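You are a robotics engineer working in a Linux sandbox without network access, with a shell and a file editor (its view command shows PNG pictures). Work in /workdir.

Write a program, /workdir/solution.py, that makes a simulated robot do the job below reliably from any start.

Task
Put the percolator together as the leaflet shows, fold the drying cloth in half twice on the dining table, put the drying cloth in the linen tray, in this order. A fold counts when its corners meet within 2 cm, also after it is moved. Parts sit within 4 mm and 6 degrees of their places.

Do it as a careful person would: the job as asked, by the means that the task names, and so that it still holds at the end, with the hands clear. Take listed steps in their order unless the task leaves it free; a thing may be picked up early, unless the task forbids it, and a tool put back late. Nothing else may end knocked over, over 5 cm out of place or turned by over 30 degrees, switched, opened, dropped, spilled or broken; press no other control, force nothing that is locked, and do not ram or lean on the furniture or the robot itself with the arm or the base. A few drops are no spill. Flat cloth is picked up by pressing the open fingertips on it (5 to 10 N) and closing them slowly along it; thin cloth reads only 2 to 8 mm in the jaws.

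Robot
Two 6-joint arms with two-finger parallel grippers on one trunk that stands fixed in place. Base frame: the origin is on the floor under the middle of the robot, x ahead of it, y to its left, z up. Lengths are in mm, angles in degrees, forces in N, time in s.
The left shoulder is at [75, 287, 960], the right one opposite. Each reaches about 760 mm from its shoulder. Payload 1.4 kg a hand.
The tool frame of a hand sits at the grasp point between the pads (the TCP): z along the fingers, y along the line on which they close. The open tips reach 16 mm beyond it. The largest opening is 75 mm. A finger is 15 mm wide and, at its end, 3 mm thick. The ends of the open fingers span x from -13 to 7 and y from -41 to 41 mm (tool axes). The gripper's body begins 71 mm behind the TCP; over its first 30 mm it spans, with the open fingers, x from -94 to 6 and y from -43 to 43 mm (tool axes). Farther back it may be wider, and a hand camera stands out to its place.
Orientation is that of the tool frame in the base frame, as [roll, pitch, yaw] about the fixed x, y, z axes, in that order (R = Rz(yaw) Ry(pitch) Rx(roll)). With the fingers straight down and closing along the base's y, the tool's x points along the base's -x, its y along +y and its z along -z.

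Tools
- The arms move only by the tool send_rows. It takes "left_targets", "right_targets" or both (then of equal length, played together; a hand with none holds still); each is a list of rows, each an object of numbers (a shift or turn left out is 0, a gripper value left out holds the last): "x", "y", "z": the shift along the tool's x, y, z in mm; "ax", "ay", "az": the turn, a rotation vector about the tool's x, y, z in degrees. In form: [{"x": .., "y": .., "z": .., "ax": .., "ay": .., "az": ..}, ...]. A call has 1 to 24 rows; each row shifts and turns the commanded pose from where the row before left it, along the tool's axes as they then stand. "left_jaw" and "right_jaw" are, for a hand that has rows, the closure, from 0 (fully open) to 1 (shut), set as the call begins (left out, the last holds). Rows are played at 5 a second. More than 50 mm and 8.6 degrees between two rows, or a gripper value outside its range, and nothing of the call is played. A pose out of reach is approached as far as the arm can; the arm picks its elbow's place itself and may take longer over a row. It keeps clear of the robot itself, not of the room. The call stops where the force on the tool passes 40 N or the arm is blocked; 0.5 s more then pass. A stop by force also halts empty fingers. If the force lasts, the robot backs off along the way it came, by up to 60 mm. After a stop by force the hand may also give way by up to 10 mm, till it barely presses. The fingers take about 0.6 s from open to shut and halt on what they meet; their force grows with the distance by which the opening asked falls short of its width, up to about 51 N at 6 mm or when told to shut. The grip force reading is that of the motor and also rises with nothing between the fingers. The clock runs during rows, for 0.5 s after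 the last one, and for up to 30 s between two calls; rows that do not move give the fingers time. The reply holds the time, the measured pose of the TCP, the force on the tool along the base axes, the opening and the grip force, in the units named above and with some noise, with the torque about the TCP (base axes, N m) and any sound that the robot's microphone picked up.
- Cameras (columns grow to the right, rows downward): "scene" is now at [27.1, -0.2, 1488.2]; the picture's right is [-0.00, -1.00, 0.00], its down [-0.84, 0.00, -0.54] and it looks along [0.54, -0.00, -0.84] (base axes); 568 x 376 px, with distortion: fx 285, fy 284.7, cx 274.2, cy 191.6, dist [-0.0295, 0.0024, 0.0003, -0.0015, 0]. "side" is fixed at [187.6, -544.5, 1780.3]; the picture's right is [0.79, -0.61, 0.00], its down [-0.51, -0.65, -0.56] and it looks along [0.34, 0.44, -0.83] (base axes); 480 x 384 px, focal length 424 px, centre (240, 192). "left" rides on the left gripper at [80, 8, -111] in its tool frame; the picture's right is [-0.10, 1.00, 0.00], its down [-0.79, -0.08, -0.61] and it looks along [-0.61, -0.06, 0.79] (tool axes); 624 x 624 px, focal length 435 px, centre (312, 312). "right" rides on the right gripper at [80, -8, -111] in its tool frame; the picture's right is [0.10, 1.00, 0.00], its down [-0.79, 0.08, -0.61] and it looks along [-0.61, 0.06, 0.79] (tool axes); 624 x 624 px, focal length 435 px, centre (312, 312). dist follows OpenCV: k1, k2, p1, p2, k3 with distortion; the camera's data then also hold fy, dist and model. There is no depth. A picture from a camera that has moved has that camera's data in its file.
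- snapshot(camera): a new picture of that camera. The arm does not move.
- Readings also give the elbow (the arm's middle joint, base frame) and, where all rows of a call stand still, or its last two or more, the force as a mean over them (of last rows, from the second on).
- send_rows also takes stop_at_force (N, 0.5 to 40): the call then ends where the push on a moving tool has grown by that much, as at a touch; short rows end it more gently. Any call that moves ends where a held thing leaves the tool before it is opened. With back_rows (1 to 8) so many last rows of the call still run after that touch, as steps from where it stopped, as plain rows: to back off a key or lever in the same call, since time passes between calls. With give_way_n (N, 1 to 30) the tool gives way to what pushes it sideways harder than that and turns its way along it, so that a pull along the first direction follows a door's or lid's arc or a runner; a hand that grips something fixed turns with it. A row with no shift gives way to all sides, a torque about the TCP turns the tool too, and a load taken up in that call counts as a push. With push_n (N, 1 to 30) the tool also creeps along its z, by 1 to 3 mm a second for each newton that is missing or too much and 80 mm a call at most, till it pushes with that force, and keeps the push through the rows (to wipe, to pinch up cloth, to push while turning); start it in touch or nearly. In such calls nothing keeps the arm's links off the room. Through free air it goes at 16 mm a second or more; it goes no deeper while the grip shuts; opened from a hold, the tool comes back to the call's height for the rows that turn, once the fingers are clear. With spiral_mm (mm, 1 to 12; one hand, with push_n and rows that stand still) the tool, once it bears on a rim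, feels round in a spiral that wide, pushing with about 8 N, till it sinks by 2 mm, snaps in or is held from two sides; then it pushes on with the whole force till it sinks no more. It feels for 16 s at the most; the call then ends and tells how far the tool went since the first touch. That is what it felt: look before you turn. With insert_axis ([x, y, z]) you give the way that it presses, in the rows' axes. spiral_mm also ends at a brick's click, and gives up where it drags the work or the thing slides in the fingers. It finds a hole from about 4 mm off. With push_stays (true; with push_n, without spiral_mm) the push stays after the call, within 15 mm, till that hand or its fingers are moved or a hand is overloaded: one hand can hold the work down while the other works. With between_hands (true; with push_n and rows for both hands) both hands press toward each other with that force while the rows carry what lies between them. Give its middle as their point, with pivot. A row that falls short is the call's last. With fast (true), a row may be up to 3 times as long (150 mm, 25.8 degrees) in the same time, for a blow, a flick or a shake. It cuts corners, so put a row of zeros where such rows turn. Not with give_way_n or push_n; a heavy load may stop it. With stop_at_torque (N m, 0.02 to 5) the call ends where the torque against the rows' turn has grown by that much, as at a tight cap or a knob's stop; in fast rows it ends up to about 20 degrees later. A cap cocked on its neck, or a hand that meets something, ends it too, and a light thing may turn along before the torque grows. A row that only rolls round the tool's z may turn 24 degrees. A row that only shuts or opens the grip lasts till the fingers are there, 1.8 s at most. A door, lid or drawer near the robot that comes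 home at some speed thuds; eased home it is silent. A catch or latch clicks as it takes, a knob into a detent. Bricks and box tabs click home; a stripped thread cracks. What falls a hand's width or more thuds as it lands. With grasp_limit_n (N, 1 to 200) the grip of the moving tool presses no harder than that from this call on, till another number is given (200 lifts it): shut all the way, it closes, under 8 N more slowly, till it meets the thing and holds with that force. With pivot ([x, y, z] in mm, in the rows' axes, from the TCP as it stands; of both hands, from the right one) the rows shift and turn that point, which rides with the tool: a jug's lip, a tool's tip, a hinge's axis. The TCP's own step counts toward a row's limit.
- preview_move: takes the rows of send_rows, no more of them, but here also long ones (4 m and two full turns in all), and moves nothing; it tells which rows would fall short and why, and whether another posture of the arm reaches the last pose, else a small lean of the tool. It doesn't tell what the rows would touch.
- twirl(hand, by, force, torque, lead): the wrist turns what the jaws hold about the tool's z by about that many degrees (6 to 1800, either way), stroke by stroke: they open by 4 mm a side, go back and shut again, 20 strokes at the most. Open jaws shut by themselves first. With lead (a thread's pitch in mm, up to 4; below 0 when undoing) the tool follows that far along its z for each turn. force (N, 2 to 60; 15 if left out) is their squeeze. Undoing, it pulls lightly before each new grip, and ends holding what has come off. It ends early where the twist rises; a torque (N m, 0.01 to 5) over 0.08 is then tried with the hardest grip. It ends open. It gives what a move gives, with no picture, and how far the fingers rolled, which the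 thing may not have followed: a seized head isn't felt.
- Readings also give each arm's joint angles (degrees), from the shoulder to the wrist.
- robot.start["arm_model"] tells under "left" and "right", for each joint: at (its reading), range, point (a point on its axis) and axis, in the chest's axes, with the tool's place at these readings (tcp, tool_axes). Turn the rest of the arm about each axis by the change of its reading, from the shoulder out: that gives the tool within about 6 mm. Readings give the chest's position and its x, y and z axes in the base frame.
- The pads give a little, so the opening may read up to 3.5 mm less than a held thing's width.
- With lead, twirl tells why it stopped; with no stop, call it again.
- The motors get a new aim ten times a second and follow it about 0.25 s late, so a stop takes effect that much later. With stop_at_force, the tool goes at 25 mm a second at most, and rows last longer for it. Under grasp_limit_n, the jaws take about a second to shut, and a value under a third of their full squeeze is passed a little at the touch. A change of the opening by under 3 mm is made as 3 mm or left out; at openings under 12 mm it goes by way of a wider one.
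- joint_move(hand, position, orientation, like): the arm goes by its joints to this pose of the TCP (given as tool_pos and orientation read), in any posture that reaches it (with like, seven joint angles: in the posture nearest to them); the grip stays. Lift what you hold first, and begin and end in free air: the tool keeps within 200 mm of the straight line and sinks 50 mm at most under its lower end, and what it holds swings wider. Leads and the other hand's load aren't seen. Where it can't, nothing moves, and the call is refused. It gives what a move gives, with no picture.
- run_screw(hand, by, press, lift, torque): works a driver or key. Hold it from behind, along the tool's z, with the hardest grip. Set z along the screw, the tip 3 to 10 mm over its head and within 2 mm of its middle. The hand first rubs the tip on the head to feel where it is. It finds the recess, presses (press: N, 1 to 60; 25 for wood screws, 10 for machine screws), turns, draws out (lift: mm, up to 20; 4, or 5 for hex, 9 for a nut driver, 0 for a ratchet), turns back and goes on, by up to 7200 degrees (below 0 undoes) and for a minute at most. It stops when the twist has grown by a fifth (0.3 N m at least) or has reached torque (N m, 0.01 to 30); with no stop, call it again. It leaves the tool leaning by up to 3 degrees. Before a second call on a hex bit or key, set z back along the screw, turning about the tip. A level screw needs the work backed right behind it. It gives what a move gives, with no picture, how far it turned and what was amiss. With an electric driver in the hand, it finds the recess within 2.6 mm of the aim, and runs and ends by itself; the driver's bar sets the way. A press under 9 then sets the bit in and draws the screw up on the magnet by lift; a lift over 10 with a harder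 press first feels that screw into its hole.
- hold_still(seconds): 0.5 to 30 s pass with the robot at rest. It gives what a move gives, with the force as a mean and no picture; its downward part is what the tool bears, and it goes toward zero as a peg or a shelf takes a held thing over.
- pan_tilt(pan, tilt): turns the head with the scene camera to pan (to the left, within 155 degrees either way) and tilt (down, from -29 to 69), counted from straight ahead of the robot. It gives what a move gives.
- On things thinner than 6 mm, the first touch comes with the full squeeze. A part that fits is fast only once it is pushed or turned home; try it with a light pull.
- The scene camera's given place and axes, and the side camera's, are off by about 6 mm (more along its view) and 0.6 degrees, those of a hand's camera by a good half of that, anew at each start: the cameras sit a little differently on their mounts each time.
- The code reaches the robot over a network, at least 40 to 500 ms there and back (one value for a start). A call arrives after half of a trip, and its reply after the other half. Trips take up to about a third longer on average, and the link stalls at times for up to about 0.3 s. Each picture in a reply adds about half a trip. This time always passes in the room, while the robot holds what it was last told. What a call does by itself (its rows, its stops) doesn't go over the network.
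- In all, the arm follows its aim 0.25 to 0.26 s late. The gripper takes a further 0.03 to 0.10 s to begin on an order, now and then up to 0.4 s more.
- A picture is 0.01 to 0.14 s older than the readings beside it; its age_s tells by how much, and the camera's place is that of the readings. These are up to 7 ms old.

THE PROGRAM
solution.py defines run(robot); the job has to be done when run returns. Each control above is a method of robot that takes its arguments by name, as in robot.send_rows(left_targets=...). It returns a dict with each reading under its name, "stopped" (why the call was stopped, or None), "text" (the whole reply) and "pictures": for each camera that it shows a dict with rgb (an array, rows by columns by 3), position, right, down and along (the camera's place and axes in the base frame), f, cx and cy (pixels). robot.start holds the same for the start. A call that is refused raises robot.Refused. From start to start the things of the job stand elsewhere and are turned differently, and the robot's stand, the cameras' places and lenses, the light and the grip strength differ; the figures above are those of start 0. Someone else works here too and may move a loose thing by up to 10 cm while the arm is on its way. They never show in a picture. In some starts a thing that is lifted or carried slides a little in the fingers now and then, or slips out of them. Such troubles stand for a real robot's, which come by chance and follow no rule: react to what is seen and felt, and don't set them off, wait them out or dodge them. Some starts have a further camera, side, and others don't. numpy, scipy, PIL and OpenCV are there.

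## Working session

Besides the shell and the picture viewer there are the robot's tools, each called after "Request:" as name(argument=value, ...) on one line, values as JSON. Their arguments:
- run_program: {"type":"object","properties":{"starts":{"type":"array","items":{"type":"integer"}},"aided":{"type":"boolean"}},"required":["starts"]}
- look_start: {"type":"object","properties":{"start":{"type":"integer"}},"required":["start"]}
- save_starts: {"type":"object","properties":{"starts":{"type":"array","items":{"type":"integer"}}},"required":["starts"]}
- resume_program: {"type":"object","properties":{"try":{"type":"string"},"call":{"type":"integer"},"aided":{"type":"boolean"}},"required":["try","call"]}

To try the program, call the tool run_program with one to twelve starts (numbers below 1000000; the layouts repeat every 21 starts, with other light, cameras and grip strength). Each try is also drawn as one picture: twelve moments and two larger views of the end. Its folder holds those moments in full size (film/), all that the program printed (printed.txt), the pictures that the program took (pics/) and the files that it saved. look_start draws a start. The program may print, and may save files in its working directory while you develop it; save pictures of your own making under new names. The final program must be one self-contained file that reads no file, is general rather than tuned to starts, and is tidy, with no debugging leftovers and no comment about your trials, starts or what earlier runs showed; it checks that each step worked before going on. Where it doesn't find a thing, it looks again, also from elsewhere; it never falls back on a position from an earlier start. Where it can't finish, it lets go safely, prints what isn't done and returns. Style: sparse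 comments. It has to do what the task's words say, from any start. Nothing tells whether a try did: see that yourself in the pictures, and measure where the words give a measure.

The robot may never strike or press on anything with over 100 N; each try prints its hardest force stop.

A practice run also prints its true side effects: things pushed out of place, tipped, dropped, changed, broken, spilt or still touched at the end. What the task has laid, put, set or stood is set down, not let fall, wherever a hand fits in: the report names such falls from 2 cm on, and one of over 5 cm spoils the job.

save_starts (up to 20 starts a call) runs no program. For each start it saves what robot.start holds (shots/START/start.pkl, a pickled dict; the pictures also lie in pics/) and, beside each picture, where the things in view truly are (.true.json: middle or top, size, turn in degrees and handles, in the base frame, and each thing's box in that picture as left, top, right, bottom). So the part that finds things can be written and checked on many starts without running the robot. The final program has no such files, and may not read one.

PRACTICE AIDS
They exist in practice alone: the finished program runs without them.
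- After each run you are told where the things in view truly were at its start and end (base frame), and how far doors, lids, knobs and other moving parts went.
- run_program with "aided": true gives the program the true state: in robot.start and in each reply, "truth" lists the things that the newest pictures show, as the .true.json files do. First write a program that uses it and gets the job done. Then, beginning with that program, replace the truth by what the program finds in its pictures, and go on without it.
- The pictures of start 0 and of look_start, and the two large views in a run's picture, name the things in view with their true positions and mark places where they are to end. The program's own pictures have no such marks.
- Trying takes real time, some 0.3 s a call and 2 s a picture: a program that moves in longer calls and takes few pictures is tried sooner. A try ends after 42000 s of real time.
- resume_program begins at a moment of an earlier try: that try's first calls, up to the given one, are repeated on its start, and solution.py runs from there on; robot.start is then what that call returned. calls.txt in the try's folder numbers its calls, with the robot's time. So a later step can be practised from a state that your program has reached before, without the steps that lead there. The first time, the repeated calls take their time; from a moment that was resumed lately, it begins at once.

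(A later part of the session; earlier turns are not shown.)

```bash
cd /workdir && sed -n 64,132p dev/src/g_fold.py; cat dev/src/a_debug.py; cat par.sh sm.sh ev.sh cl.sh dev/ed.py dev/build.py
```

```text
        LOG("  cloth", arm.side, match, strays, self.belief["cloth"][:2], self.belief["cloth"][2] / DEG)  #D
        SHOW(self, view, [self.cloth], {"cloth": match})  #D
        if match < 0.4 and not self.ridged or strays > 0.02:
            raise Trouble("the cloth is not where it was")
        return view

    def pinch_stance(self, arm):
        """How far from the middle this hand pinches the cloth, and its tool axes there."""
        p, R = self.cloth.pose()
        spans, swings, leans = grid(np.arange(156, 105, -8), np.arange(-10, 11, 5), np.arange(-15, 16, 5)).reshape(-1, 3).T
        axes = facing(heading(R[:, 1]) + swings, leans)
        tips = p - arm.mirror * spans[:, None] * R[:, 1]
        q, miss = arm.solve(tips - 16 * axes[..., 2] + np.reshape([0, 20, 45], (3, 1, 1)) * UP, axes)
        gap = self.room.clearance(arm, q, 62, table=50).min(0)
        cost = 200 * (miss.max(0) > 0.5) + 5 * np.maximum(12 - gap, 0) + 0.3 * (156 - spans) + 3.2 * np.abs(swings) + 0.5 * np.abs(leans)
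        if arm.side == "left" and PAR("lean", 0): cost += 9 * np.abs(leans - PAR("lean", 0))  #D
        k = cost.argmin()
        LOG("pinch", arm.side, spans[k], swings[k], leans[k], gap[k], cost[k])  #D
        return spans[k], axes[k]

    def require_hold(self, *arms, least=1.2):
        if not all(least < arm.width < 2.7 * least for arm in arms):
            raise Trouble("the fingers do not hold the cloth")

    def pinch(self):
        """Both hands take up the cloth by its middle line. A pinch that is undone leaves a low ridge there."""
        hands, cloth, stances, again = (self.left, self.right), self.cloth, {}, self.ridged
        middles = {self.left: 0.0, self.right: 3.0}

        def goals(height):
            return {arm: (cloth.at(middles[arm], -arm.mirror * span, height), R) for arm, (span, R) in stances.items()}

        self.squeeze(hands, 41 if again else 62, 2)
        self.travel(self.left, *self.left.stance(cloth.at(40, 0, 200), facing(-20, 10)))
        self.sight_cloth(self.left)
        for arm in hands:
            stances[arm] = self.pinch_stance(arm)
            self.travel(arm, *arm.stance(*goals(130)[arm]))
            self.sight_cloth(arm)
        self.reach(goals(18), 15, rest=2)
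        views = {arm: self.sight_cloth(arm) for arm in hands}
        for arm in hands:
            if again:
                near, far = cloth.flanks(views[arm], goals(0)[arm][0], np.arange(-9, 29))
                middles[arm] += (far - near) / 2
                LOG("centre", near, far, middles[arm])  #D
            self.settle(arm, *arm.stance(*goals(18)[arm]))
        self.press(hands, 18, 11)
        self.ridged = True
        LOG("pressed", *[(arm.tip() - goals(0)[arm][0], arm.force, "tilt", round(arm.pose()[1][2, 1] / DEG, 1)) for arm in hands])  #D
        for left, right in ((55, 41), (41, 21), (21, 21))[again:]:
            self.play({arm: [] for arm in hands}, 2, left_jaw=1 - left / 75, right_jaw=1 - right / 75)
        self.squeeze(hands, 0, 6, grasp_limit_n=40)
        LOG("pinched", *[(arm.tip() - goals(0)[arm][0], arm.width) for arm in hands])  #D
        self.lean = np.arcsin(self.left.pose()[1][:, 2] @ cloth.pose()[1][:, 1]) / DEG
        flanks = [length for arm in hands for length in cloth.flanks(self.view(arm.side), arm.tip(), np.arange(4, 66))]
        CORNERS(self, "pinched", False); LOG("flanks", np.array(flanks), self.lean)  #D
        if PAR("redo", 0): _PAR["redo"] -= 1; flanks = [0]  #D
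        if min(flanks) < 109 and not again or not all(1.2 < arm.width < 3.3 for arm in hands):
            for width in (21, 41, 62, 75):
                self.squeeze(hands, width, 2)
            self.reach(goals(25), 15)
            PICS(self, "spread", "left", "right", look=False)  #D
            raise Trouble("the cloth has not risen in one ridge")

    def fold_once(self):
        """Lift the cloth by its middle and lay it down toward the robot. The left hand keeps its hold."""
        hands = self.left, self.right
        middle, axes = self.cloth.pose()
np.set_printoptions(suppress=True,precision=2,linewidth=200,legacy='1.25')  #D
_LOG=[None,0,0]  #D
def LOG(*a,level=1):  #D
    if _LOG[0] is None: _LOG[0]=open('log.txt','a')  #D
    print(*[round(float(x),2) if isinstance(x,(float,np.floating)) else (' '.join(str(y) for y in x) if isinstance(x,tuple) else x) for x in a],file=_LOG[0],flush=True)  #D
def SHOW(job,view,parts,matches):  #D
    im=view.rgb[...,::-1].copy()  #D
    for b in parts:  #D
        if b.known:  #D
            o=Outline(view,b,job.covers(view))  #D
            for x in (o.projected()[0] if len(o.points) else []): cv2.circle(im,tuple(np.int32(x*16)),6,(0,0,255) if (matches.get(b.name) or 0)>MATCH else (255,0,255),-1,shift=4)  #D
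    _LOG[1]=_LOG[2]; cv2.imwrite(f'v{_LOG[1]:03d}.jpg',im,[1,92])  #D
    LOG(f'  v{_LOG[1]}',view.name,' '.join(f'{k}:{v:.2f}' for k,v in matches.items() if v is not None))  #D
_T={}  #D
_NAMES={'coffee pot':'pot','pump stem':'stem','copper spring':'spring','coffee filter cup':'cup','spreader plate':'plate','coffee pot lid':'lid','amber knob':'knob','drying cloth':'cloth','linen tray':'tray'}  #D
def NOTE(reply):  #D
    _LOG[2]+=1  #D
    for t in reply.get('truth') or []: _T.setdefault(_NAMES.get(t['name'],t['name']),{}).update(t)  #D
def TRUE(name,ref=None):  #D
    if 'centre' not in _T.get(name,{}) or ref and 'centre' not in _T.get(ref,{}): return ''  #D
    t=_T[name]; return str((np.r_[t['centre'][:2],t['foot_top_z'][0]-750]-(np.r_[_T[ref]['centre'][:2],0] if ref else 0)).tolist())+' tilt '+str(t.get('tilt'))  #D
def _classes():  #D
    import sys,types  #D
    m=sys.modules['sol']=types.ModuleType('sol')  #D
    for k,v in list(globals().items()):  #D
        if isinstance(v,type) and v.__module__ in(Belief.__module__,'sol',Part.__module__,Trouble.__module__) and v.__module__!='builtins' or isinstance(v,type) and k in('Belief','Arm','Shape','Part','Tray','Cloth','Flat','Leaflet','Fingers','View','Room','Job','Assembler','Folder','Aided','Drag'): setattr(m,k,v)  #D
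    for k,v in vars(m).items():  #D
        if isinstance(v,type): v.__module__='sol'  #D
def _dump(obj,path):  #D
    import pickle; _classes(); ids={id(s):n for n,s in SHAPES.items()}  #D
    class P(pickle.Pickler):  #D
        def persistent_id(self,o): return ids.get(id(o))  #D
    P(open(path,'wb')).dump(obj)  #D
def _load(path):  #D
    import pickle; _classes()  #D
    class U(pickle.Unpickler):  #D
        def persistent_load(self,n): return SHAPES[n]  #D
    return U(open(path,'rb')).load()  #D
def KEEP(job,name):  #D
    d={k:v for k,v in vars(job).items() if k not in('robot','reply')}  #D
    if d.get('scene'): d['scene'].maps={}  #D
    _dump((d,_LOG[1:]),f'k{_LOG[2]}_{name}.pkl'); LOG('KEEP',name,'call',_LOG[2])  #D
def STATE(job,camera,picture):  #D
    d={k:v for k,v in vars(job).items() if k not in('robot','reply','scene')}; _dump((d,camera,{k:v for k,v in picture.items() if k!='rgb'},dict(_T)),f's{_LOG[2]:03d}.pkl')  #D
def AGAIN(cls,robot,path):  #D
    j=cls.__new__(cls); d,_LOG[1:]=_load(path); vars(j).update(d); j.robot=robot  #D
    for n,p in j.parts.items(): p.shape=SHAPES[n]  #D
    for f in j.fingers.values(): f.__init__(f.arm)  #D
    return j  #D
def CORNERS(job,tag,look=True):  #D
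    if look: job.view('scene')  #D
    if 'own_corners' not in _T.get('cloth',{}): return  #D
    C=np.array(_T['cloth']['own_corners'],float); D=C[[0,2,3]]-C[1]  #D
    LOG('CORNERS',_LOG[2],tag,'spread',int(max(norm(a-b) for a in C for b in C)+.5),'O',(C[1]+getattr(job,'off',0)-[0,0,750]).round(),'rel',D.astype(int).tolist(),'43',(C[3]-C[2]).astype(int).tolist(),'L',(job.left.tip()-[0,0,750]).round(),job.left.width,'R',(job.right.tip()-[0,0,750]).round(),job.right.width); return C  #D
def PICS(job,tag,*cams,look=True):  #D
    for c in cams: job.view(c)  #D
    return CORNERS(job,tag,look)  #D
_PAR={}  #D
def PAR(name,value): return _PAR.get(name,value)  #D
def NEXTPAR(robot,key=None):  #D
    import json,os  #D
    if key is None:  #D
        C=[np.mean(t['own_corners'],0) for t in robot.start.get('truth') or [] if t['name']=='drying cloth']  #D
        key=int(np.argmin(norm(np.array(json.load(open('/workdir/dev/layouts.json')))-C[0][:2]))) if C else '*'  #D
    Q=json.load(open('/workdir/dev/queue.json')); q=Q.get(str(key),Q.get('*',[{}]))  #D
    for k in range(999):  #D
        try: os.close(os.open(f'/workdir/dev/taken/{key if str(key) in Q else 0}_{k}',os.O_CREAT|os.O_EXCL)); break  #D
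        except FileExistsError: pass  #D
    _PAR.update(Q.get('all',{})); _PAR.update(q[k%len(q)]); LOG('PAR',key,str(_PAR))  #D
#!/bin/bash
rm -rf /workdir/dev/taken; mkdir /workdir/dev/taken; python3 -c "
import json,sys; json.dump(eval(sys.argv[1]),open('/workdir/dev/queue.json','w'))" "$1"
#!/bin/bash
# one line per run: cloth numbers
for d in "$@"; do echo -n "$(basename $d): "; grep -E "^flanks|^held|^gap|^  at|^  grip|GAVE|TROUBLE|SHORT|STOP|CORNERS [0-9]+ (turned|folded|lifted|RESULT)" $d/log.txt | sed -E 's/CORNERS [0-9]+ //; s/spread //; s/ O \[[^]]*\]//; s/ L \[.*//; s/ 43 .*//; s/, / /g; s/SHORT (left|right).*\(row [0-9]+: /SHORT \1 /; s/\(1 is.*short by//; s/; the commanded.*//; s/stopped in row [0-9]+//; s/(turned) [0-9]+ rel \[(\[[^]]*\]).*/\1 \2/; s/^(held \[[^]]*\] [0-9.]+).*/\1/; s/^  at ([0-9.]+).*/at \1/; s/^(gap [-0-9.]+).*/\1/; s/(lifted [0-9]+).*/\1/; s/([0-9][0-9])\.[0-9]*/\1/g; s/  */ /g; s/\[ /[/g; s/ \]/]/g' | tr '\n' '|' | cut -c1-${W:-600}; echo; done
#!/bin/bash
# events of the given run dirs
for d in "$@"; do echo "== $d"; grep -E "TROUBLE|SLID|DOUBT|STOP|SHORT|RESYNC|GAVE|SEATED|staged|^try|${X:-zzzz}" runs/$d/log.txt | grep -v "^try 0 0" | cut -c1-${W:-130} | uniq -c | sed 's/^ *1 //' ; done
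#!/bin/bash
# cloth log of the given run dirs; X = extra pattern
for d in "$@"; do echo "== $d"; grep -E "^PAR|^CORNERS|GAVE|STOP|SHORT|TROUBLE|${X:-zzzz}" runs/$d/log.txt | grep -vE "${V:-zzzz}" | sed -E 's/^CORNERS //; s/  */ /g; s/\. / /g; s/\.\]/]/g; s/\[ /[/g; s/, / /g' | sed -E "${S:-s/ L \[.*//}" | cut -c1-${W:-150}; done
def sub(p,a,b):
    p='/workdir/dev/src/'+p if '/' not in p else p
    s=open(p).read(); assert s.count(a)==1,(p,a,s.count(a)); open(p,'w').write(s.replace(a,b))
def cut(p,a,z,b):
    """replace from the start of a up to (not including) z"""
    p='/workdir/dev/src/'+p if '/' not in p else p
    s=open(p).read(); assert s.count(a)==1,(p,a,s.count(a)); i=s.index(a); k=s.index(z,i+1) if z else len(s); open(p,'w').write(s[:i]+b+s[k:])
import glob,sys,re
fs=sorted(glob.glob('/workdir/dev/src/[a-y]_*.py')); final='final' in sys.argv
s=''.join(open(f).read() for f in fs)+''.join(open(f).read() for f in sys.argv[1:] if f!='final')
if final: s=''.join(l for l in s.splitlines(True) if not l.rstrip().endswith('#D'))
compile(s,'solution.py','exec'); open('/workdir/solution.py','w').write(s); print(len(s.splitlines()),'lines')
```

```bash
cd /workdir && cat dev/src/b_vision.py
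```

```text
class Shape:
    """A body of revolution: its section (radius, height), the corners that show as rims, the sides as outlines."""

    GRAIN = 4

    def __init__(self, section, rims, sides):
        self.section, self.rims, self.sides = np.array(section, float), rims, sides
        self.radius, self.height = self.section.max(0)
        solid = np.zeros((int(self.height + 20) * self.GRAIN, int(self.radius + 10) * self.GRAIN), np.uint8)
        cv2.fillPoly(solid, [np.int32((self.section + [0, 10]) * self.GRAIN * 16)], 1, shift=4)
        self.field = np.float32(distance_transform_edt(1 - solid) - distance_transform_edt(solid)) / self.GRAIN

    def distance(self, points):
        r, z = np.hypot(points[..., 0], points[..., 1]), points[..., 2] + 10
        column = np.minimum(r * self.GRAIN + 0.5, self.field.shape[1] - 1).astype(int)
        row = np.clip(z * self.GRAIN + 0.5, 0, len(self.field) - 1).astype(int)
        return self.field[row, column] + np.maximum(np.hypot(r - column / self.GRAIN, z - row / self.GRAIN) - 0.2, 0)

    def marks(self):
        """Points on the body, with sign 1, and on the table before and beside it, with sign -1."""
        outline = polyline(self.section, 0.5)
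        weights, turns = np.cumsum(outline[:, 0]), level(np.arange(48) * 137.5)
        r, z = outline[np.searchsorted(weights, (np.arange(48) + 0.5) / 48 * weights[-1])].T
        body, ring = 0.85 * r[:, None] * turns + z[:, None] * UP, (1.15 * self.radius + 6) * level(np.linspace(65, 295, 16))
        return np.vstack([body, ring]), np.r_[np.ones(48), -np.ones(16)]

    def edges(self, eye, step):
        """Points and tangents of the edges for a camera at eye."""
        reach, toward = np.hypot(eye[0], eye[1]) + 1e-6, np.arctan2(eye[1], eye[0])
        slopes, found = np.diff(self.section, axis=0), []
        for k in self.rims:
            r, z = self.section[abs(k)]
            angles = np.linspace(0, 2 * np.pi, max(12, int(2 * np.pi * r / step)), endpoint=False)
            if k < 0:
                lit = [dz * (reach * np.cos(angles - toward) - r) - dr * (eye[2] - z) for dr, dz in slopes[-k - 1:-k + 1]]
                angles = angles[lit[0] * lit[1] < 0]
            found += [(r, z, a, 0, 0, 1) for a in angles]
        for k in self.sides:
            (r, z), (dr, dz) = self.section[k], slopes[k]
            graze, count = (r + dr / dz * (eye[2] - z)) / reach, max(1, int(np.hypot(dr, dz) / step))
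            if abs(graze) < 1:
                found += [(r + t * dr, z + t * dz, toward + side * np.arccos(graze), dr, dz, 0)
                          for t in (np.arange(count) + 0.5) / count for side in (-1, 1)]
        r, z, a, dr, dz, da = np.array(found).T
        c, s = np.cos(a), np.sin(a)
        return np.c_[r * c, r * s, z], unit(np.c_[dr * c - da * s, dr * s + da * c, dz])

    def hides(self, points, eye):
        rays, middle, size = unit(eye - points), UP * self.height / 2, np.hypot(self.radius, self.height / 2)
        along = ((middle - points) * rays).sum(1)
        near = (norm(points + along[:, None] * rays - middle) < size) & (along > -size) & (along < norm(eye - points))
        steps = np.maximum(along[near, None] + np.arange(-size, size, 1.2), 0.9)
        near[near] = (self.distance(points[near, None] + steps[..., None] * rays[near, None]) < -0.3).any(1)
        return near


SHAPES = {
    "pot": Shape([(0, 0), (47.1, 0), (47.1, 114.8), (44, 114.8), (44, 4), (0, 4)], [1, 2, 3], [1]),
    "stem": Shape([(0, 0), (41.3, 0), (41.6, 2.8), (4.9, 11.5), (4.9, 46), (10.8, 46), (11, 50.3), (4.95, 50.4), (5.05, 127.3),
                   (3.55, 130.7), (0, 130.7)], [1, 2, 5, 6, 9], [2, 3, 5, 7, 8]),
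    "spring": Shape([(7, 0), (8.3, 0.4), (8.45, 1), (8.45, 17.4), (7.9, 18.4), (6.9, 19.1), (6.35, 18.6), (6, 17.6), (5.7, 1.3),
                     (7, 0)], [-1, -2, -3, -4, -5, -6, -7], [2]),
    "cup": Shape([(5.4, 0), (29.1, 0), (29.1, 40), (26, 40), (26, 3), (8.7, 3), (8.7, 38), (5.4, 38), (5.4, 0)], [1, 2, 3, 6, 7], [1]),
    "plate": Shape([(5.35, 0), (29.4, 0), (29.5, 3.15), (11, 3.1), (11, 14.05), (5.35, 14.05), (5.35, 0)], [1, 2, 3, 4, 5], [3]),
    "lid": Shape([(39, 0), (42.2, 0), (42.2, 6.5), (47.2, 6.1), (48, 9.85), (14.37, 32.55), (14.55, 45.95), (10.1, 45.95),
                  (10, 33), (0, 33), (0, 30), (12, 30), (39, 11)], [1, -3, 4, 5, 6, 7], [1, 4, 5]),
    "knob": Shape([(0, 0), (9, 0), (9.85, 1.1), (9.85, 8.3), (14.2, 8.5), (14.8, 11.5), (13.97, 21.8), (9.75, 28.3), (0, 29.5)],
                  [-1, -2, -4, -5, -6, -7], [1, 2, 4, 5, 6]),
}


# Mean and spread of each thing's colour, as View.tints counts it.
TINTS = {
    "table": [(0, 0, -0.1), (0.1, 0.13, 0.45)],
    "pot": [(0.27, 0.32, -0.9), (0.16, 0.13, 0.6)],
    "stem": [(0.13, 0.15, -0.3), (0.08, 0.08, 0.6)],
    "spring": [(-0.36, -0.36, -0.85), (0.16, 0.2, 0.45)],
    "cup": [(0.11, 0.12, -1.2), (0.12, 0.12, 0.5)],
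    "plate": [(-0.15, -0.62, -0.4), (0.13, 0.25, 0.6)],
    "lid": [(0.36, 0.4, -0.7), (0.18, 0.15, 0.5)],
    "knob": [(-0.37, -0.54, -0.35), (0.13, 0.22, 0.4)],
}


class Part:
    """One part of the percolator: standing on the table, riding in a hand or seated on another part."""

    def __init__(self, name, belief):
        self.name, self.belief, self.shape = name, belief, SHAPES[name]
        self.carrier, self.hold, self.frame, self.pivot = None, None, EYE, 0.0
        self.known = self.sure = False
        belief.reset(name, 0, np.ones(5))

    @property
    def seated(self):
        return isinstance(self.carrier, Part)

    def put(self, place, spread, carrier=None):
        """Its place counts in the room, or from the foot of the part that carries it."""
        self.carrier, self.frame, self.pivot, self.known = carrier, EYE, 0.0, True
        self.belief.reset(self.name, np.r_[place, 0, 0], [spread, spread, 0.1] + [(0.25 if carrier else 0.03) * DEG] * 2)

    def attach(self, arm):
        """From here on its place counts from the TCP, in upright axes with y along the jaws' travel."""
        (p, R), (tool_p, tool_R) = self.pose(), arm.pose()
        ahead = unit(np.cross(tool_R[:, 1], R[:, 2]))
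        axis = R[:, 2] if self.name == "knob" else np.cross(ahead, tool_R[:, 1])
        self.carrier, self.frame = arm, tool_R.T @ np.c_[ahead, np.cross(axis, ahead), axis]
        self.pivot, self.hold = (tool_p - p) @ axis, np.r_[(p - tool_p) @ ahead, 0, 0, 0, 0]
        self.belief.reset(self.name, self.hold, np.zeros(5))

    def anchor(self):
        p, R = self.carrier.pose() if self.carrier else (np.zeros(3), EYE)
        return p + R @ self.frame @ self.belief[self.name][:3], R @ self.frame

    def pose(self):
        p, R = self.anchor()
        R = R @ rot(np.r_[self.belief[self.name][3:], 0])
        return p - self.pivot * R[:, 2], R

    def at(self, height=0.0):
        p, R = self.pose()
        return p + height * R[:, 2]

    def twist(self):
        own = self.belief.place(self.name, twists(*self.anchor())[:, :5])
        return own + self.carrier.twist() if self.carrier else own

    def edges(self, eye, step):
        return self.shape.edges(eye, step)

    def hides(self, points, eye):
        p, R = self.pose()
        return self.shape.hides((points - p) @ R, (eye - p) @ R)


class Flat:
    """A thing that lies flat on the table."""

    def __init__(self, name, belief):
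        self.name, self.belief, self.known = name, belief, False
        belief.reset(name, 0, np.ones(3))

    def put(self, place, yaw, spread):
        self.known = True
        self.belief.reset(self.name, [*place[:2], yaw * DEG], [spread, spread, spread / 250])

    def pose(self):
        x, y, yaw = self.belief[self.name]
        return np.array([x, y, TABLE]), rot(UP * yaw)

    def at(self, *offset):
        p, R = self.pose()
        return p + R @ offset

    def twist(self):
        return self.belief.place(self.name, twists(self.pose()[0], EYE)[:, [0, 1, 5]])


class Cloth(Flat):
    """The drying cloth, or the part of it that lies on top. Its stripes run along its y; they and its ends are wavy."""

    HALF = np.array([140.5, 201.5])
    STRIPES = np.clip(38.5 * np.arange(8)[:, None] - [152.1, 130.6], -138.7, None)
    WAVE = np.arange(-200, 201, 40), [-2.5, 0, 2.6, 2.4, 2.2, 5.6, 9.1, 7.3, 2.5, 0.6, 3.2]
    BOW = STRIPES.mean(1), [-0.5, 2.3, 7.3, 10.3, 8.6, 6.5, 6, 4.5]
    CORNER = np.array([140.7, -199.3, 0])

    def unwaved(self, x, y):
        return x - np.interp(y + 0.156 * x, *self.WAVE), y - np.interp(x, *self.BOW)

    def dark(self, x, y):
        x, y = self.unwaved(x, y)
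        return ((self.STRIPES[:, 0] < x[..., None]) & (x[..., None] < self.STRIPES[:, 1])).any(-1) & (np.abs(y) < self.HALF[1])

    def edges(self, eye, step):
        """Points and tangents round the bands that are being fitted, clockwise."""
        points = []
        for (near, far), ends in itertools.product(self.bands, (-1, 1)):
            side, end = far if ends > 0 else near, ends * self.HALF[1]
            points += [(side, y, 0, -ends, 0) for y in np.arange(-180, 191, 10)]
            points += [(x, end + np.interp(x, *self.BOW), ends, 0, 0) for x in np.arange(near + 5, far - 4, 3)]
        x, y, *tangents = np.array([point for point in points if self.span[0] < point[1] < self.span[1]]).T
        return np.c_[x + np.interp(y + 0.156 * x, *self.WAVE), y, self.height + 0 * x], np.array(tangents).T

    def align(self, view, covers, prior, mask, errors, bands, span=(-250, 250), height=1.0):
        """Fit these bands to a mask. Gives the share of their edges that are in place."""
        self.bands, self.span, self.height = bands, span, height
        field = np.float32(distance_transform_edt(1 - mask) - distance_transform_edt(mask))
        field -= 0.5 * np.sign(field) + 1.0
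        for error in errors:
            outline = Outline(view, self, covers)
            if len(outline.points) < 16:
                return 0.0
            pixels, normals, motion, twist = outline.projected()
            moves = np.einsum("nk,nkt->nt", normals, motion)
            scale = norm(moves[:, :3])
            offsets = sample(field, pixels[None])[0] / scale
            weights = np.sqrt(min(1, 30 / len(pixels)) / (error ** 2 + offsets ** 2))
            self.belief.update(prior, moves * (weights / scale)[:, None] @ twist, offsets * weights)
        return np.mean(np.abs(offsets) < 2.5)

    def fit(self, view, covers):
        """Fit the open cloth to a picture, by its outline and then by its stripes."""
        teal, hull, prior = view.teal(), np.zeros(view.size[::-1], np.uint8), self.belief.save()
        pixels = np.argwhere(teal)[:, ::-1]
        pixels = pixels[(np.abs((view.cast(pixels) - self.pose()[0]) @ self.pose()[1])[:, :2] < self.HALF + 60).all(1)]
        if len(pixels) < 500:
            return 0.0
        cv2.fillPoly(hull, [cv2.convexHull(np.int32(pixels))], 1)
        self.align(view, covers, prior, hull, (12, 8, 5, 4), [self.STRIPES.ravel()[[0, -1]]])
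        match = self.align(view, covers, prior, teal, (3, 2, 1.2, 1.2), self.STRIPES)
        if match < MATCH:
            self.belief.restore(prior)
        return match

    def strays(self, view):
        """The share of the dark stripes in a picture that lies beside the open cloth's place."""
        p, R = self.pose()
        beyond = (np.abs((view.cloth() - p) @ R)[:, :2] - self.HALF).max(1)
        return np.sum((beyond > 18) & (beyond < 110)) / (np.sum(beyond < 110) + 500)

    def flanks(self, view, tip, shifts):
        """How much cloth lies flat on either side of a ridge, by how far the stripes have been drawn in."""
        p, R = self.pose()
        middle = (tip - p) @ R * [1, 1, 0]
        for side in (-1, 1):
            points = middle + grid(side * np.arange(22, 140, 2), np.arange(-30, 41, 5), [2]).reshape(1, -1, 3)
            pixels = view.project(p + points @ R.T)
            seen = view.shows(pixels, 2) & (sample(view.free(), pixels) > 0.9)
            x, y = np.broadcast_arrays(points[seen, 0] + side * shifts[:, None], points[seen, 1])
            agreement = (self.dark(x, y) == (sample(np.float32(view.teal()), pixels)[seen] > 0.5)).mean(1)
            yield self.HALF[0] - side * middle[0] - shifts[(agreement - 0.0008 * np.abs(shifts - shifts[16])).argmax()]

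    def flap_marks(self, half, height):
        """Points round the free corner that lies on top: of the far half (1) after one fold, of the near (-1) after two."""
        points = grid(np.arange(-115, 30, 4), np.arange(-30, 100, 6), [height]).reshape(-1, 3)
        return points, np.where(self.dark(*(half * (points + self.CORNER)).T[:2]), 1.0, -1.0)

    def fit_flap(self, view, covers, half, corner, yaw, height):
        """Fit the layer on top, from a guess at its free corner. Gives that corner, the layer's axes and the match."""
        self.put(corner - rot(UP * yaw * DEG) @ self.CORNER, yaw + 90 * (1 - half), 6)
        bands = self.STRIPES[4:] if half > 0 else self.STRIPES[:3]
        match = self.align(view, covers, self.belief.save(), view.teal(), (4, 3, 2, 1.2, 1.2), bands,
                           sorted([-250 * half, -105 * half]), height)
        return self.at(*half * self.CORNER), rot(UP * heading(half * self.pose()[1][:, 0]) * DEG), match


class Tray(Flat):
    """The linen tray; its x runs along its length."""

    HALF, WALL, FLOOR, HEIGHT = np.array([135.0, 105.0]), 8.0, 7.0, 30.0

    def ring(self, beyond, height, step):
        x, y = self.HALF + beyond
        return polyline([(x, y, height), (-x, y, height), (-x, -y, height), (x, -y, height), (x, y, height)], step)

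    def marks(self):
        rim, outside = self.ring(-self.WALL / 2, self.HEIGHT, 30), self.ring(16, self.HEIGHT / 2, 30)
        return np.vstack([rim, outside]), np.r_[np.ones(len(rim)), -np.ones(len(outside))]

    def edges(self, eye, step):
        points, tangents = [], []
        for axis, sign in itertools.product((0, 1), (-1, 1)):
            out, along, half = sign * EYE[axis], EYE[1 - axis], self.HALF[axis]
            lines = [(half, self.HEIGHT), (half - self.WALL, self.HEIGHT),
                     (half, 0) if eye @ out > half else (half - self.WALL, self.FLOOR)]
            for (reach, height), t in itertools.product(lines, np.arange(20, self.HALF[1 - axis] - 20, 3 * step)):
                points += [reach * out + height * UP + side * t * along for side in (-1, 1)]
                tangents += [along, along]
        return np.array(points), np.array(tangents)


class Leaflet:
    """The board that leans at the back of the table, given by the middle of its foot."""

    HALF, LENGTH, SLOPE = 210.0, 305.0, np.array([0.515, 0, 0.857])

    def __init__(self, foot, yaw):
        self.foot, self.R = foot, rot(UP * yaw * DEG)

    @classmethod
    def marks(cls):
        """Points on its nine drawings, with sign 1, and between them, with sign -1."""
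        cells = [(across, up) for across in range(-3, 4) for up in range(1, 7) if (across, up) != (2, 6)]
        return (np.array([65 * across * EYE[1] + 44 * up * cls.SLOPE for across, up in cells]),
< truncated lines 289-292 >
...= self.R @ np.c_[self.SLOPE, EYE[1], np.cross(EYE[1], self.SLOPE)]
        points, eye = (points - self.foot) @ axes, (eye - self.foot) @ axes
        share = eye[2] / np.minimum(eye[2] - points[:, 2:], -1e-3)
        hit = eye + share * (points - eye)
        return (share[:, 0] < 1) & (np.abs(hit[:, 1]) < self.HALF + 5) & (hit[:, 0] < self.LENGTH + 10)

    def distance(self, points):
        x, y, z = np.moveaxis((points - self.foot) @ self.R, -1, 0)
        board = np.max([self.SLOPE[0] * z - self.SLOPE[2] * x, -x, z - self.LENGTH * self.SLOPE[2], 0 * x], 0)
        return np.minimum(np.hypot(board, np.maximum(np.abs(y) - self.HALF, 0)) - 5, 200 - x)


class Fingers:
    """The fingers as a camera sees them; y counts outward from a finger's inner face."""

    LINES = [
        (1, [(5.37, 2.32, 16), (5.2, 5.01, 1.75), (5.49, 7.26, -12.1), (5.59, 15.14, -31.31), (5.63, 24.36, -53.47)]),
        (1, [(4.52, -0.07, 15.33), (-4.97, -0.1, 15.29)]),
        (1, [(-6.53, -0.09, 14.44), (-13.73, -0.08, 6.82), (-19.43, -0.02, 0.46), (-28.02, 0.44, -9.86),
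             (-39.26, 1.16, -22.54), (-49.12, 0.83, -39.35)]),
        (-1, [(5.45, 2.66, 16), (5.35, 5.24, 2.3), (5.51, 7.76, -12.33), (5.57, 14.37, -28.24), (5.57, 22.08, -46.59)]),
        (-1, [(4.47, 0.28, 15.17), (-5.03, 0.26, 15.15)]),
        (-1, [(-6.02, 0.2, 14.03), (-13.03, 0.23, 6.59), (-18.71, 0.31, 0.54), (-26.8, 0.77, -9.66)]),
    ]
    DEPTHS = [-70, -57, -45, -31, -22, -12, 0, 14, 16]
    THICKNESS = [26, 26, 21, 15, 11.5, 7.5, 5.3, 2.9, 2.6]
    FAR_SIDE = [-94, -94, -62, -45, -39, -30, -19.5, -6.5, -5]

    def __init__(self, arm):
        self.arm, self.name = arm, "fingers"
        self.pose, self.twist = arm.pose, arm.twist

    def edges(self, eye, step):
        points, tangents = [], []
        for side, line in self.LINES:
            line = (np.array(line) + [0, self.arm.width / 2, 0]) * [1, side * self.arm.mirror, 1]
            for a, b in zip(line, line[1:]):
                count = int(norm(b - a) / 1.5)
                points += [a + (b - a) * (k + 0.5) / count for k in range(count)]
                tangents += [b - a] * count
        return np.array(points), unit(np.array(tangents))

    def hides(self, points, eye):
        p, R = self.pose()
        points, eye = (points - p) @ R, (eye - p) @ R
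        z = np.arange(17.0, -63, -1.5)
        share = (z - eye[2]) / np.maximum(points[:, 2:] - eye[2], 1e-3)
        x, y = (eye[k] + share * (points[:, k:k + 1] - eye[k]) for k in (0, 1))
        y = np.abs(y) - self.arm.width / 2
        inside = ((y > -0.4) & (y < np.interp(z, self.DEPTHS, self.THICKNESS) + 1.5) & (x < 6.5)
                  & (x > np.interp(z, self.DEPTHS, self.FAR_SIDE) - 1.5) & (share < 1))
        return inside.any(1) | (x[:, -1] < 9)


class View:
    """One picture, with its camera's pose as it is believed to be."""

    def __init__(self, picture, name, belief, arm=None):
        self.name, self.belief, self.arm = name, belief, arm
        self.f, self.centre = picture["f"], np.array([picture["cx"], picture["cy"]]) - 0.5
        self.given, self.rgb = picture_pose(picture), np.asarray(picture["rgb"], np.uint8)
        if "dist" in picture:
            lens = np.array([[self.f, 0, self.centre[0]], [0, picture.get("fy", self.f), self.centre[1]], [0, 0, 1]])
            ideal = np.array([[self.f, 0, self.centre[0]], [0, self.f, self.centre[1]], [0, 0, 1]])
            maps = cv2.initUndistortRectifyMap(lens, np.array(picture["dist"], float), EYE, ideal,
                                               self.rgb.shape[1::-1], cv2.CV_32FC1)
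            self.rgb = cv2.remap(self.rgb, *maps, cv2.INTER_CUBIC, borderMode=cv2.BORDER_REPLICATE)
        self.size = np.array(self.rgb.shape[1::-1])
        self.image = cv2.GaussianBlur(np.sqrt(self.rgb.astype(np.float32) + 8) * 16, (0, 0), 0.7)
        self.maps = {}
        if arm:
            arm.R = self.given[1] @ arm.mount[1].T
            arm.p = self.given[0] - arm.R @ arm.mount[0]
            belief.reset(arm.side + " play", 0, arm.PLAY)
        elif name not in belief.index:
            belief.reset(name, 0, [5, 5, 8] + [0.6 * DEG] * 3)

    def pose(self):
        if self.arm:
            (p, R), error = self.arm.pose(), self.belief[self.name + " mount"]
            return p + R @ (self.arm.mount[0] + error[:3]), R @ rot(error[3:]) @ self.arm.mount[1]
        (p, R), error = self.given, self.belief[self.name]
        return p + R @ error[:3], R @ rot(error[3:])

    def twist(self):
        if self.arm:
            own = twists(self.pose()[0], self.arm.pose()[1])
            return self.arm.twist() + self.belief.place(self.name + " mount", own)
        return self.belief.place(self.name, twists(*self.pose()))

    def project(self, points):
        p, R = self.pose()
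        seen = (points - p) @ R
        return seen[..., :2] / np.maximum(seen[..., 2:], 1) * self.f + self.centre

    def cast(self, pixels, height=TABLE):
        """Where the rays through these pixels meet a level plane."""
        p, R = self.pose()
        rays = (np.asarray(pixels) - self.centre) / self.f @ R[:, :2].T + R[:, 2]
        return p + rays * (height - p[2]) / np.minimum(rays[..., 2:], -1e-3)

    def shows(self, pixels, margin=5):
        return ((pixels > margin) & (pixels < self.size - 1 - margin)).all(-1)

    def motion(self, points):
        """How the pixels of these points move per unit of twist: n x 2 x 6."""
        p, R = self.pose()
        seen = (points - p) @ R
        depth = np.maximum(seen[:, 2], 1)[:, None, None]
        shift = (R.T[:2] - seen[:, :2, None] / depth * R[:, 2]) * self.f / depth
        return np.concatenate([shift, np.cross(points[:, None], shift)], -1)

    def free(self):
        """1 for the pixels that the camera's own hand leaves free."""
        if "free" not in self.maps:
            pixels = grid(*(np.arange(4.0, size, 8) for size in self.size))
            hidden = np.zeros(pixels.shape[:2], bool)
            if self.arm:
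                hidden = Fingers(self.arm).hides(self.cast(pixels.reshape(-1, 2)), self.pose()[0]).reshape(hidden.shape)
            self.maps["free"] = cv2.resize(cv2.erode(np.float32(~hidden.T), None), tuple(map(int, self.size)))
        return self.maps["free"]

    def tints(self):
        """Logs of green to red, of blue to green and of the brightness, less those of the table top."""
        if "tints" not in self.maps:
            r, g, b = np.log(cv2.GaussianBlur(self.rgb.astype(np.float32) + 8, (0, 0), 0.7)).transpose(2, 0, 1)
            tints, wood = np.dstack([g - r, b - g, (r + g + b) / 3]), np.array([-0.04, -0.08, 5.1])
            pixels = self.project(grid(np.arange(290, 660, 8), np.arange(-380, 560, 8), [TABLE]).reshape(1, -1, 3))
            seen = sample(tints, pixels)[self.shows(pixels) & (sample(self.free(), pixels) > 0.9)]
            seen = seen[(np.abs(seen - wood) < [0.2, 0.25, 0.8]).all(1)]
            self.maps["tints"] = tints - np.float32(np.median(np.vstack([seen, [wood] * 20]), 0))
        return self.maps["tints"]

    def likeness(self, name):
        """How much each pixel has this thing's colour, from 0 to 1."""
        tint, spread = np.float32(TINTS[name])
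        return np.exp(-0.5 * np.square((self.tints() - tint) / spread).sum(2))

    def teal(self):
        tints = self.tints()
        return cv2.morphologyEx(np.uint8((tints[..., 0] > 0.42) & (tints[..., 1] < 0.5 * tints[..., 0] + 0.05)), cv2.MORPH_OPEN, np.ones((2, 2)))

    def cloth(self, height=TABLE + 2):
        """The points of the cloth's dark stripes, taken to lie at this height."""
        return self.cast(np.argwhere(self.teal())[:, ::-1], height)

    def match(self, tone, marks, places, yaws, floor):
        """For each place and yaw: how well a tone picture follows the signs of the marks, from -1 to 1."""
        points, signs = marks
        pixels = self.project(places[:, None] + points @ rot(np.multiply.outer(yaws * DEG, UP)).swapaxes(-1, -2))
        values, weights = sample(np.dstack([tone, self.free()]), pixels).transpose(2, 0, 1)
        weights = weights * self.shows(pixels, 1)
        shares = [weights[:, signs == sign].mean(1) + 1e-6 for sign in (1, -1)]
        high, low = ((values * weights)[:, signs == sign].mean(1) / share for sign, share in zip((1, -1), shares))
        scatter = (np.square(values - np.where(signs > 0, high[:, None], low[:, None])) * weights).mean(1)
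        contrast = (high - low) / np.sqrt((high - low) ** 2 + 4 * scatter + floor ** 2)
        return contrast * np.clip(2 * np.minimum(*shares) - 0.4, 0, 1)

    def directions(self, blur):
        """Edge strength by doubled angle, as two channels."""
        if blur not in self.maps:
            smooth = cv2.GaussianBlur(self.image, (0, 0), min(0.6 * blur, 1.3))
            gx, gy = cv2.Sobel(smooth, -1, 1, 0) / 8, cv2.Sobel(smooth, -1, 0, 1) / 8
            xx, xy, yy = (gx * gx).mean(2), (gx * gy).mean(2), (gy * gy).mean(2)
            field = np.dstack([xx - yy, 2 * xy]) / (xx + yy + 9)[..., None]
            self.maps[blur] = cv2.GaussianBlur(field, (0, 0), 0.6 * blur) if blur > 1.5 else field
        return self.maps[blur]

    def nearest_edges(self, pixels, normals, reach):
        """Offsets along the normals to the best edge within reach, and the edges' strength from 0 to 1."""
        steps = np.arange(-reach - 1.5, reach + 1.6, 0.5)
        line = pixels[:, None] + steps[:, None] * normals[:, None]
        sideways = normals[:, None, ::-1] * [-1.2, 1.2]
        profile = sum(sample(self.image, line + k * sideways, cv2.INTER_CUBIC) for k in (-1, 0, 1)) / 3
        slope = np.sqrt(np.square(profile[:, 2:] - profile[:, :-2]).mean(2))
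        middle = slope[:, 1:-1]
        merit = ((middle > slope[:, :-2]) & (middle >= slope[:, 2:])) * middle / (middle + 8)
        best, rows = (merit * np.exp(-0.5 * (steps[2:-2] / (0.6 * reach)) ** 2)).argmax(1), np.arange(len(pixels))
        a, b, c = (slope[rows, best + k] for k in range(3))
        offsets = steps[best + 2] + np.clip(0.25 * (a - c) / np.minimum(a - 2 * b + c, -1e-6), -0.5, 0.5)
        return offsets, (merit[rows, best] > 0) * np.clip((b - 2) / 8, 0, 1)


def sample(image, pixels, how=cv2.INTER_LINEAR):
    return cv2.remap(image, pixels.astype(np.float32), None, how, borderMode=cv2.BORDER_REPLICATE)


class Outline:
    """The edges of one body that a view should show."""

    def __init__(self, view, body, covers):
        self.view, self.body = view, body
        (p, R), eye = body.pose(), view.pose()[0]
        points, tangents = body.edges((eye - p) @ R, max(norm(eye - p) - 40, 60) * 3.2 / view.f)
        world = points @ R.T + p
        seen = view.shows(view.project(world)) & ((world - eye) @ view.pose()[1][:, 2] > 25)
        for cover in covers:
            seen[seen] = ~cover.hides(world[seen], eye)
        self.points, self.tangents = points[seen], tangents[seen]

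    def projected(self):
        p, R = self.body.pose()
        world = self.points @ R.T + p
        pixels = self.view.project(world)
        along = unit(self.view.project(world + 0.1 * self.tangents @ R.T) - pixels)
        return pixels, along[:, ::-1] * [-1, 1], self.view.motion(world), self.body.twist() - self.view.twist()

    def lock(self, belief):
        """Search all poses that the belief allows, from coarse to fine, and move its mean to the best."""
        pixels, normals, motion, twist = self.projected()
        pick = slice(None, None, 1 + len(pixels) // 130)
        pixels, normals, motion = pixels[pick], normals[pick], motion[pick].reshape(-1, 6)
        values, vectors = np.linalg.eigh(belief.cov)
        root = vectors * np.sqrt(np.maximum(values, 0))
        u, s, vt = np.linalg.svd(motion @ twist @ root, full_matrices=False)
        modes, spread = (u * s)[:, :6].T.reshape(6, -1, 2), s[:6] / np.sqrt(len(pixels))
        doubled = np.c_[normals[:, 0] ** 2 - normals[:, 1] ** 2, 2 * normals.prod(1)]
        blurs = [b for b in (24, 12, 6, 3, 1.5) if np.prod(1 + 2 * np.floor(3.5 * spread / b + 0.3)) < 15000] or [24]
        best, spans = np.zeros((1, 6)), np.floor(3.5 * spread / blurs[-1] + 0.3)
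        for blur in [b for b in (24, 12, 6, 3, 1.5) if b <= blurs[-1]]:
            grid = itertools.product(*(np.arange(-n, n + 1) * blur / (s + 1e-9) for n, s in zip(spans, spread)))
            tries = (best[:, None] + np.array(list(grid))).reshape(-1, 6)[:32000]
            field = sample(self.view.directions(blur), pixels + np.tensordot(tries, modes, 1))
            merit = np.einsum("tnk,nk->t", field, doubled) / len(pixels) * np.exp(-0.015 * np.square(tries).sum(1))
            best, spans = tries[np.argsort(-merit)[:20]], 1.0 * (spread > blur / 6)
        belief.mean = belief.mean + root @ vt[:6].T @ best[0]

    def measure(self, reach):
        """Rows and misses for the filter, and the share of the edges that lie where they should."""
        pixels, normals, motion, twist = self.projected()
        offsets, strength = self.view.nearest_edges(pixels, normals, reach)
        weights = strength / np.sqrt(1 + (offsets / (0.25 * reach)) ** 2)
        weights *= np.sqrt(min(1, 30 / (np.square(weights).sum() + 1e-9))) / 0.35
        moves = np.einsum("nk,nkt->nt", normals, motion) * weights[:, None]
        table = np.c_[moves @ twist, offsets * weights]
        # A body may look a little thicker or thinner than it is, which must not be taken for depth.
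        swell = 0.2 * (moves[:, :3] * (unit(self.points * [1, 1, 0]) @ self.body.pose()[1].T)).sum(1)
        table -= (1 - 1 / np.sqrt(1 + swell @ swell)) * np.outer(unit(swell), unit(swell) @ table)
        allowed = np.clip(0.012 * np.ptp(pixels, axis=0).max() / 2, 0.9, 1.6) if isinstance(self.body, Part) else 0.9
        return table[:, :-1], table[:, -1], np.mean(np.minimum(1, 3 * strength) * (np.abs(offsets) < allowed))


def refine(belief, prior, outlines, reaches):
    for reach in reaches:
        rows, misses, shares = zip(*(outline.measure(reach) for outline in outlines))
        belief.update(prior, np.vstack(rows), np.hstack(misses))
    return shares


def track(view, bodies, covers, lock=True):
    """Fit these bodies to the picture and learn from it. Gives each body's match: None where it is out of sight."""
    belief, matches, found = view.belief, {}, []
    first = belief.save()
    for body in bodies:
        prior, outline = belief.save(), Outline(view, body, covers)
        matches[body.name] = None
        if len(outline.points) >= 16 and lock:
            outline.lock(belief)
            outline = Outline(view, body, covers)
        if len(outline.points) >= 16:
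            matches[body.name] = refine(belief, prior, [outline], (4, 3, 2, 2))[0]
        if (matches[body.name] or 0) > MATCH:
            found.append(outline)
        else:
            belief.restore(prior)
    if len(found) > 1:
        refine(belief, first, found, (2, 2))
    return matches
```

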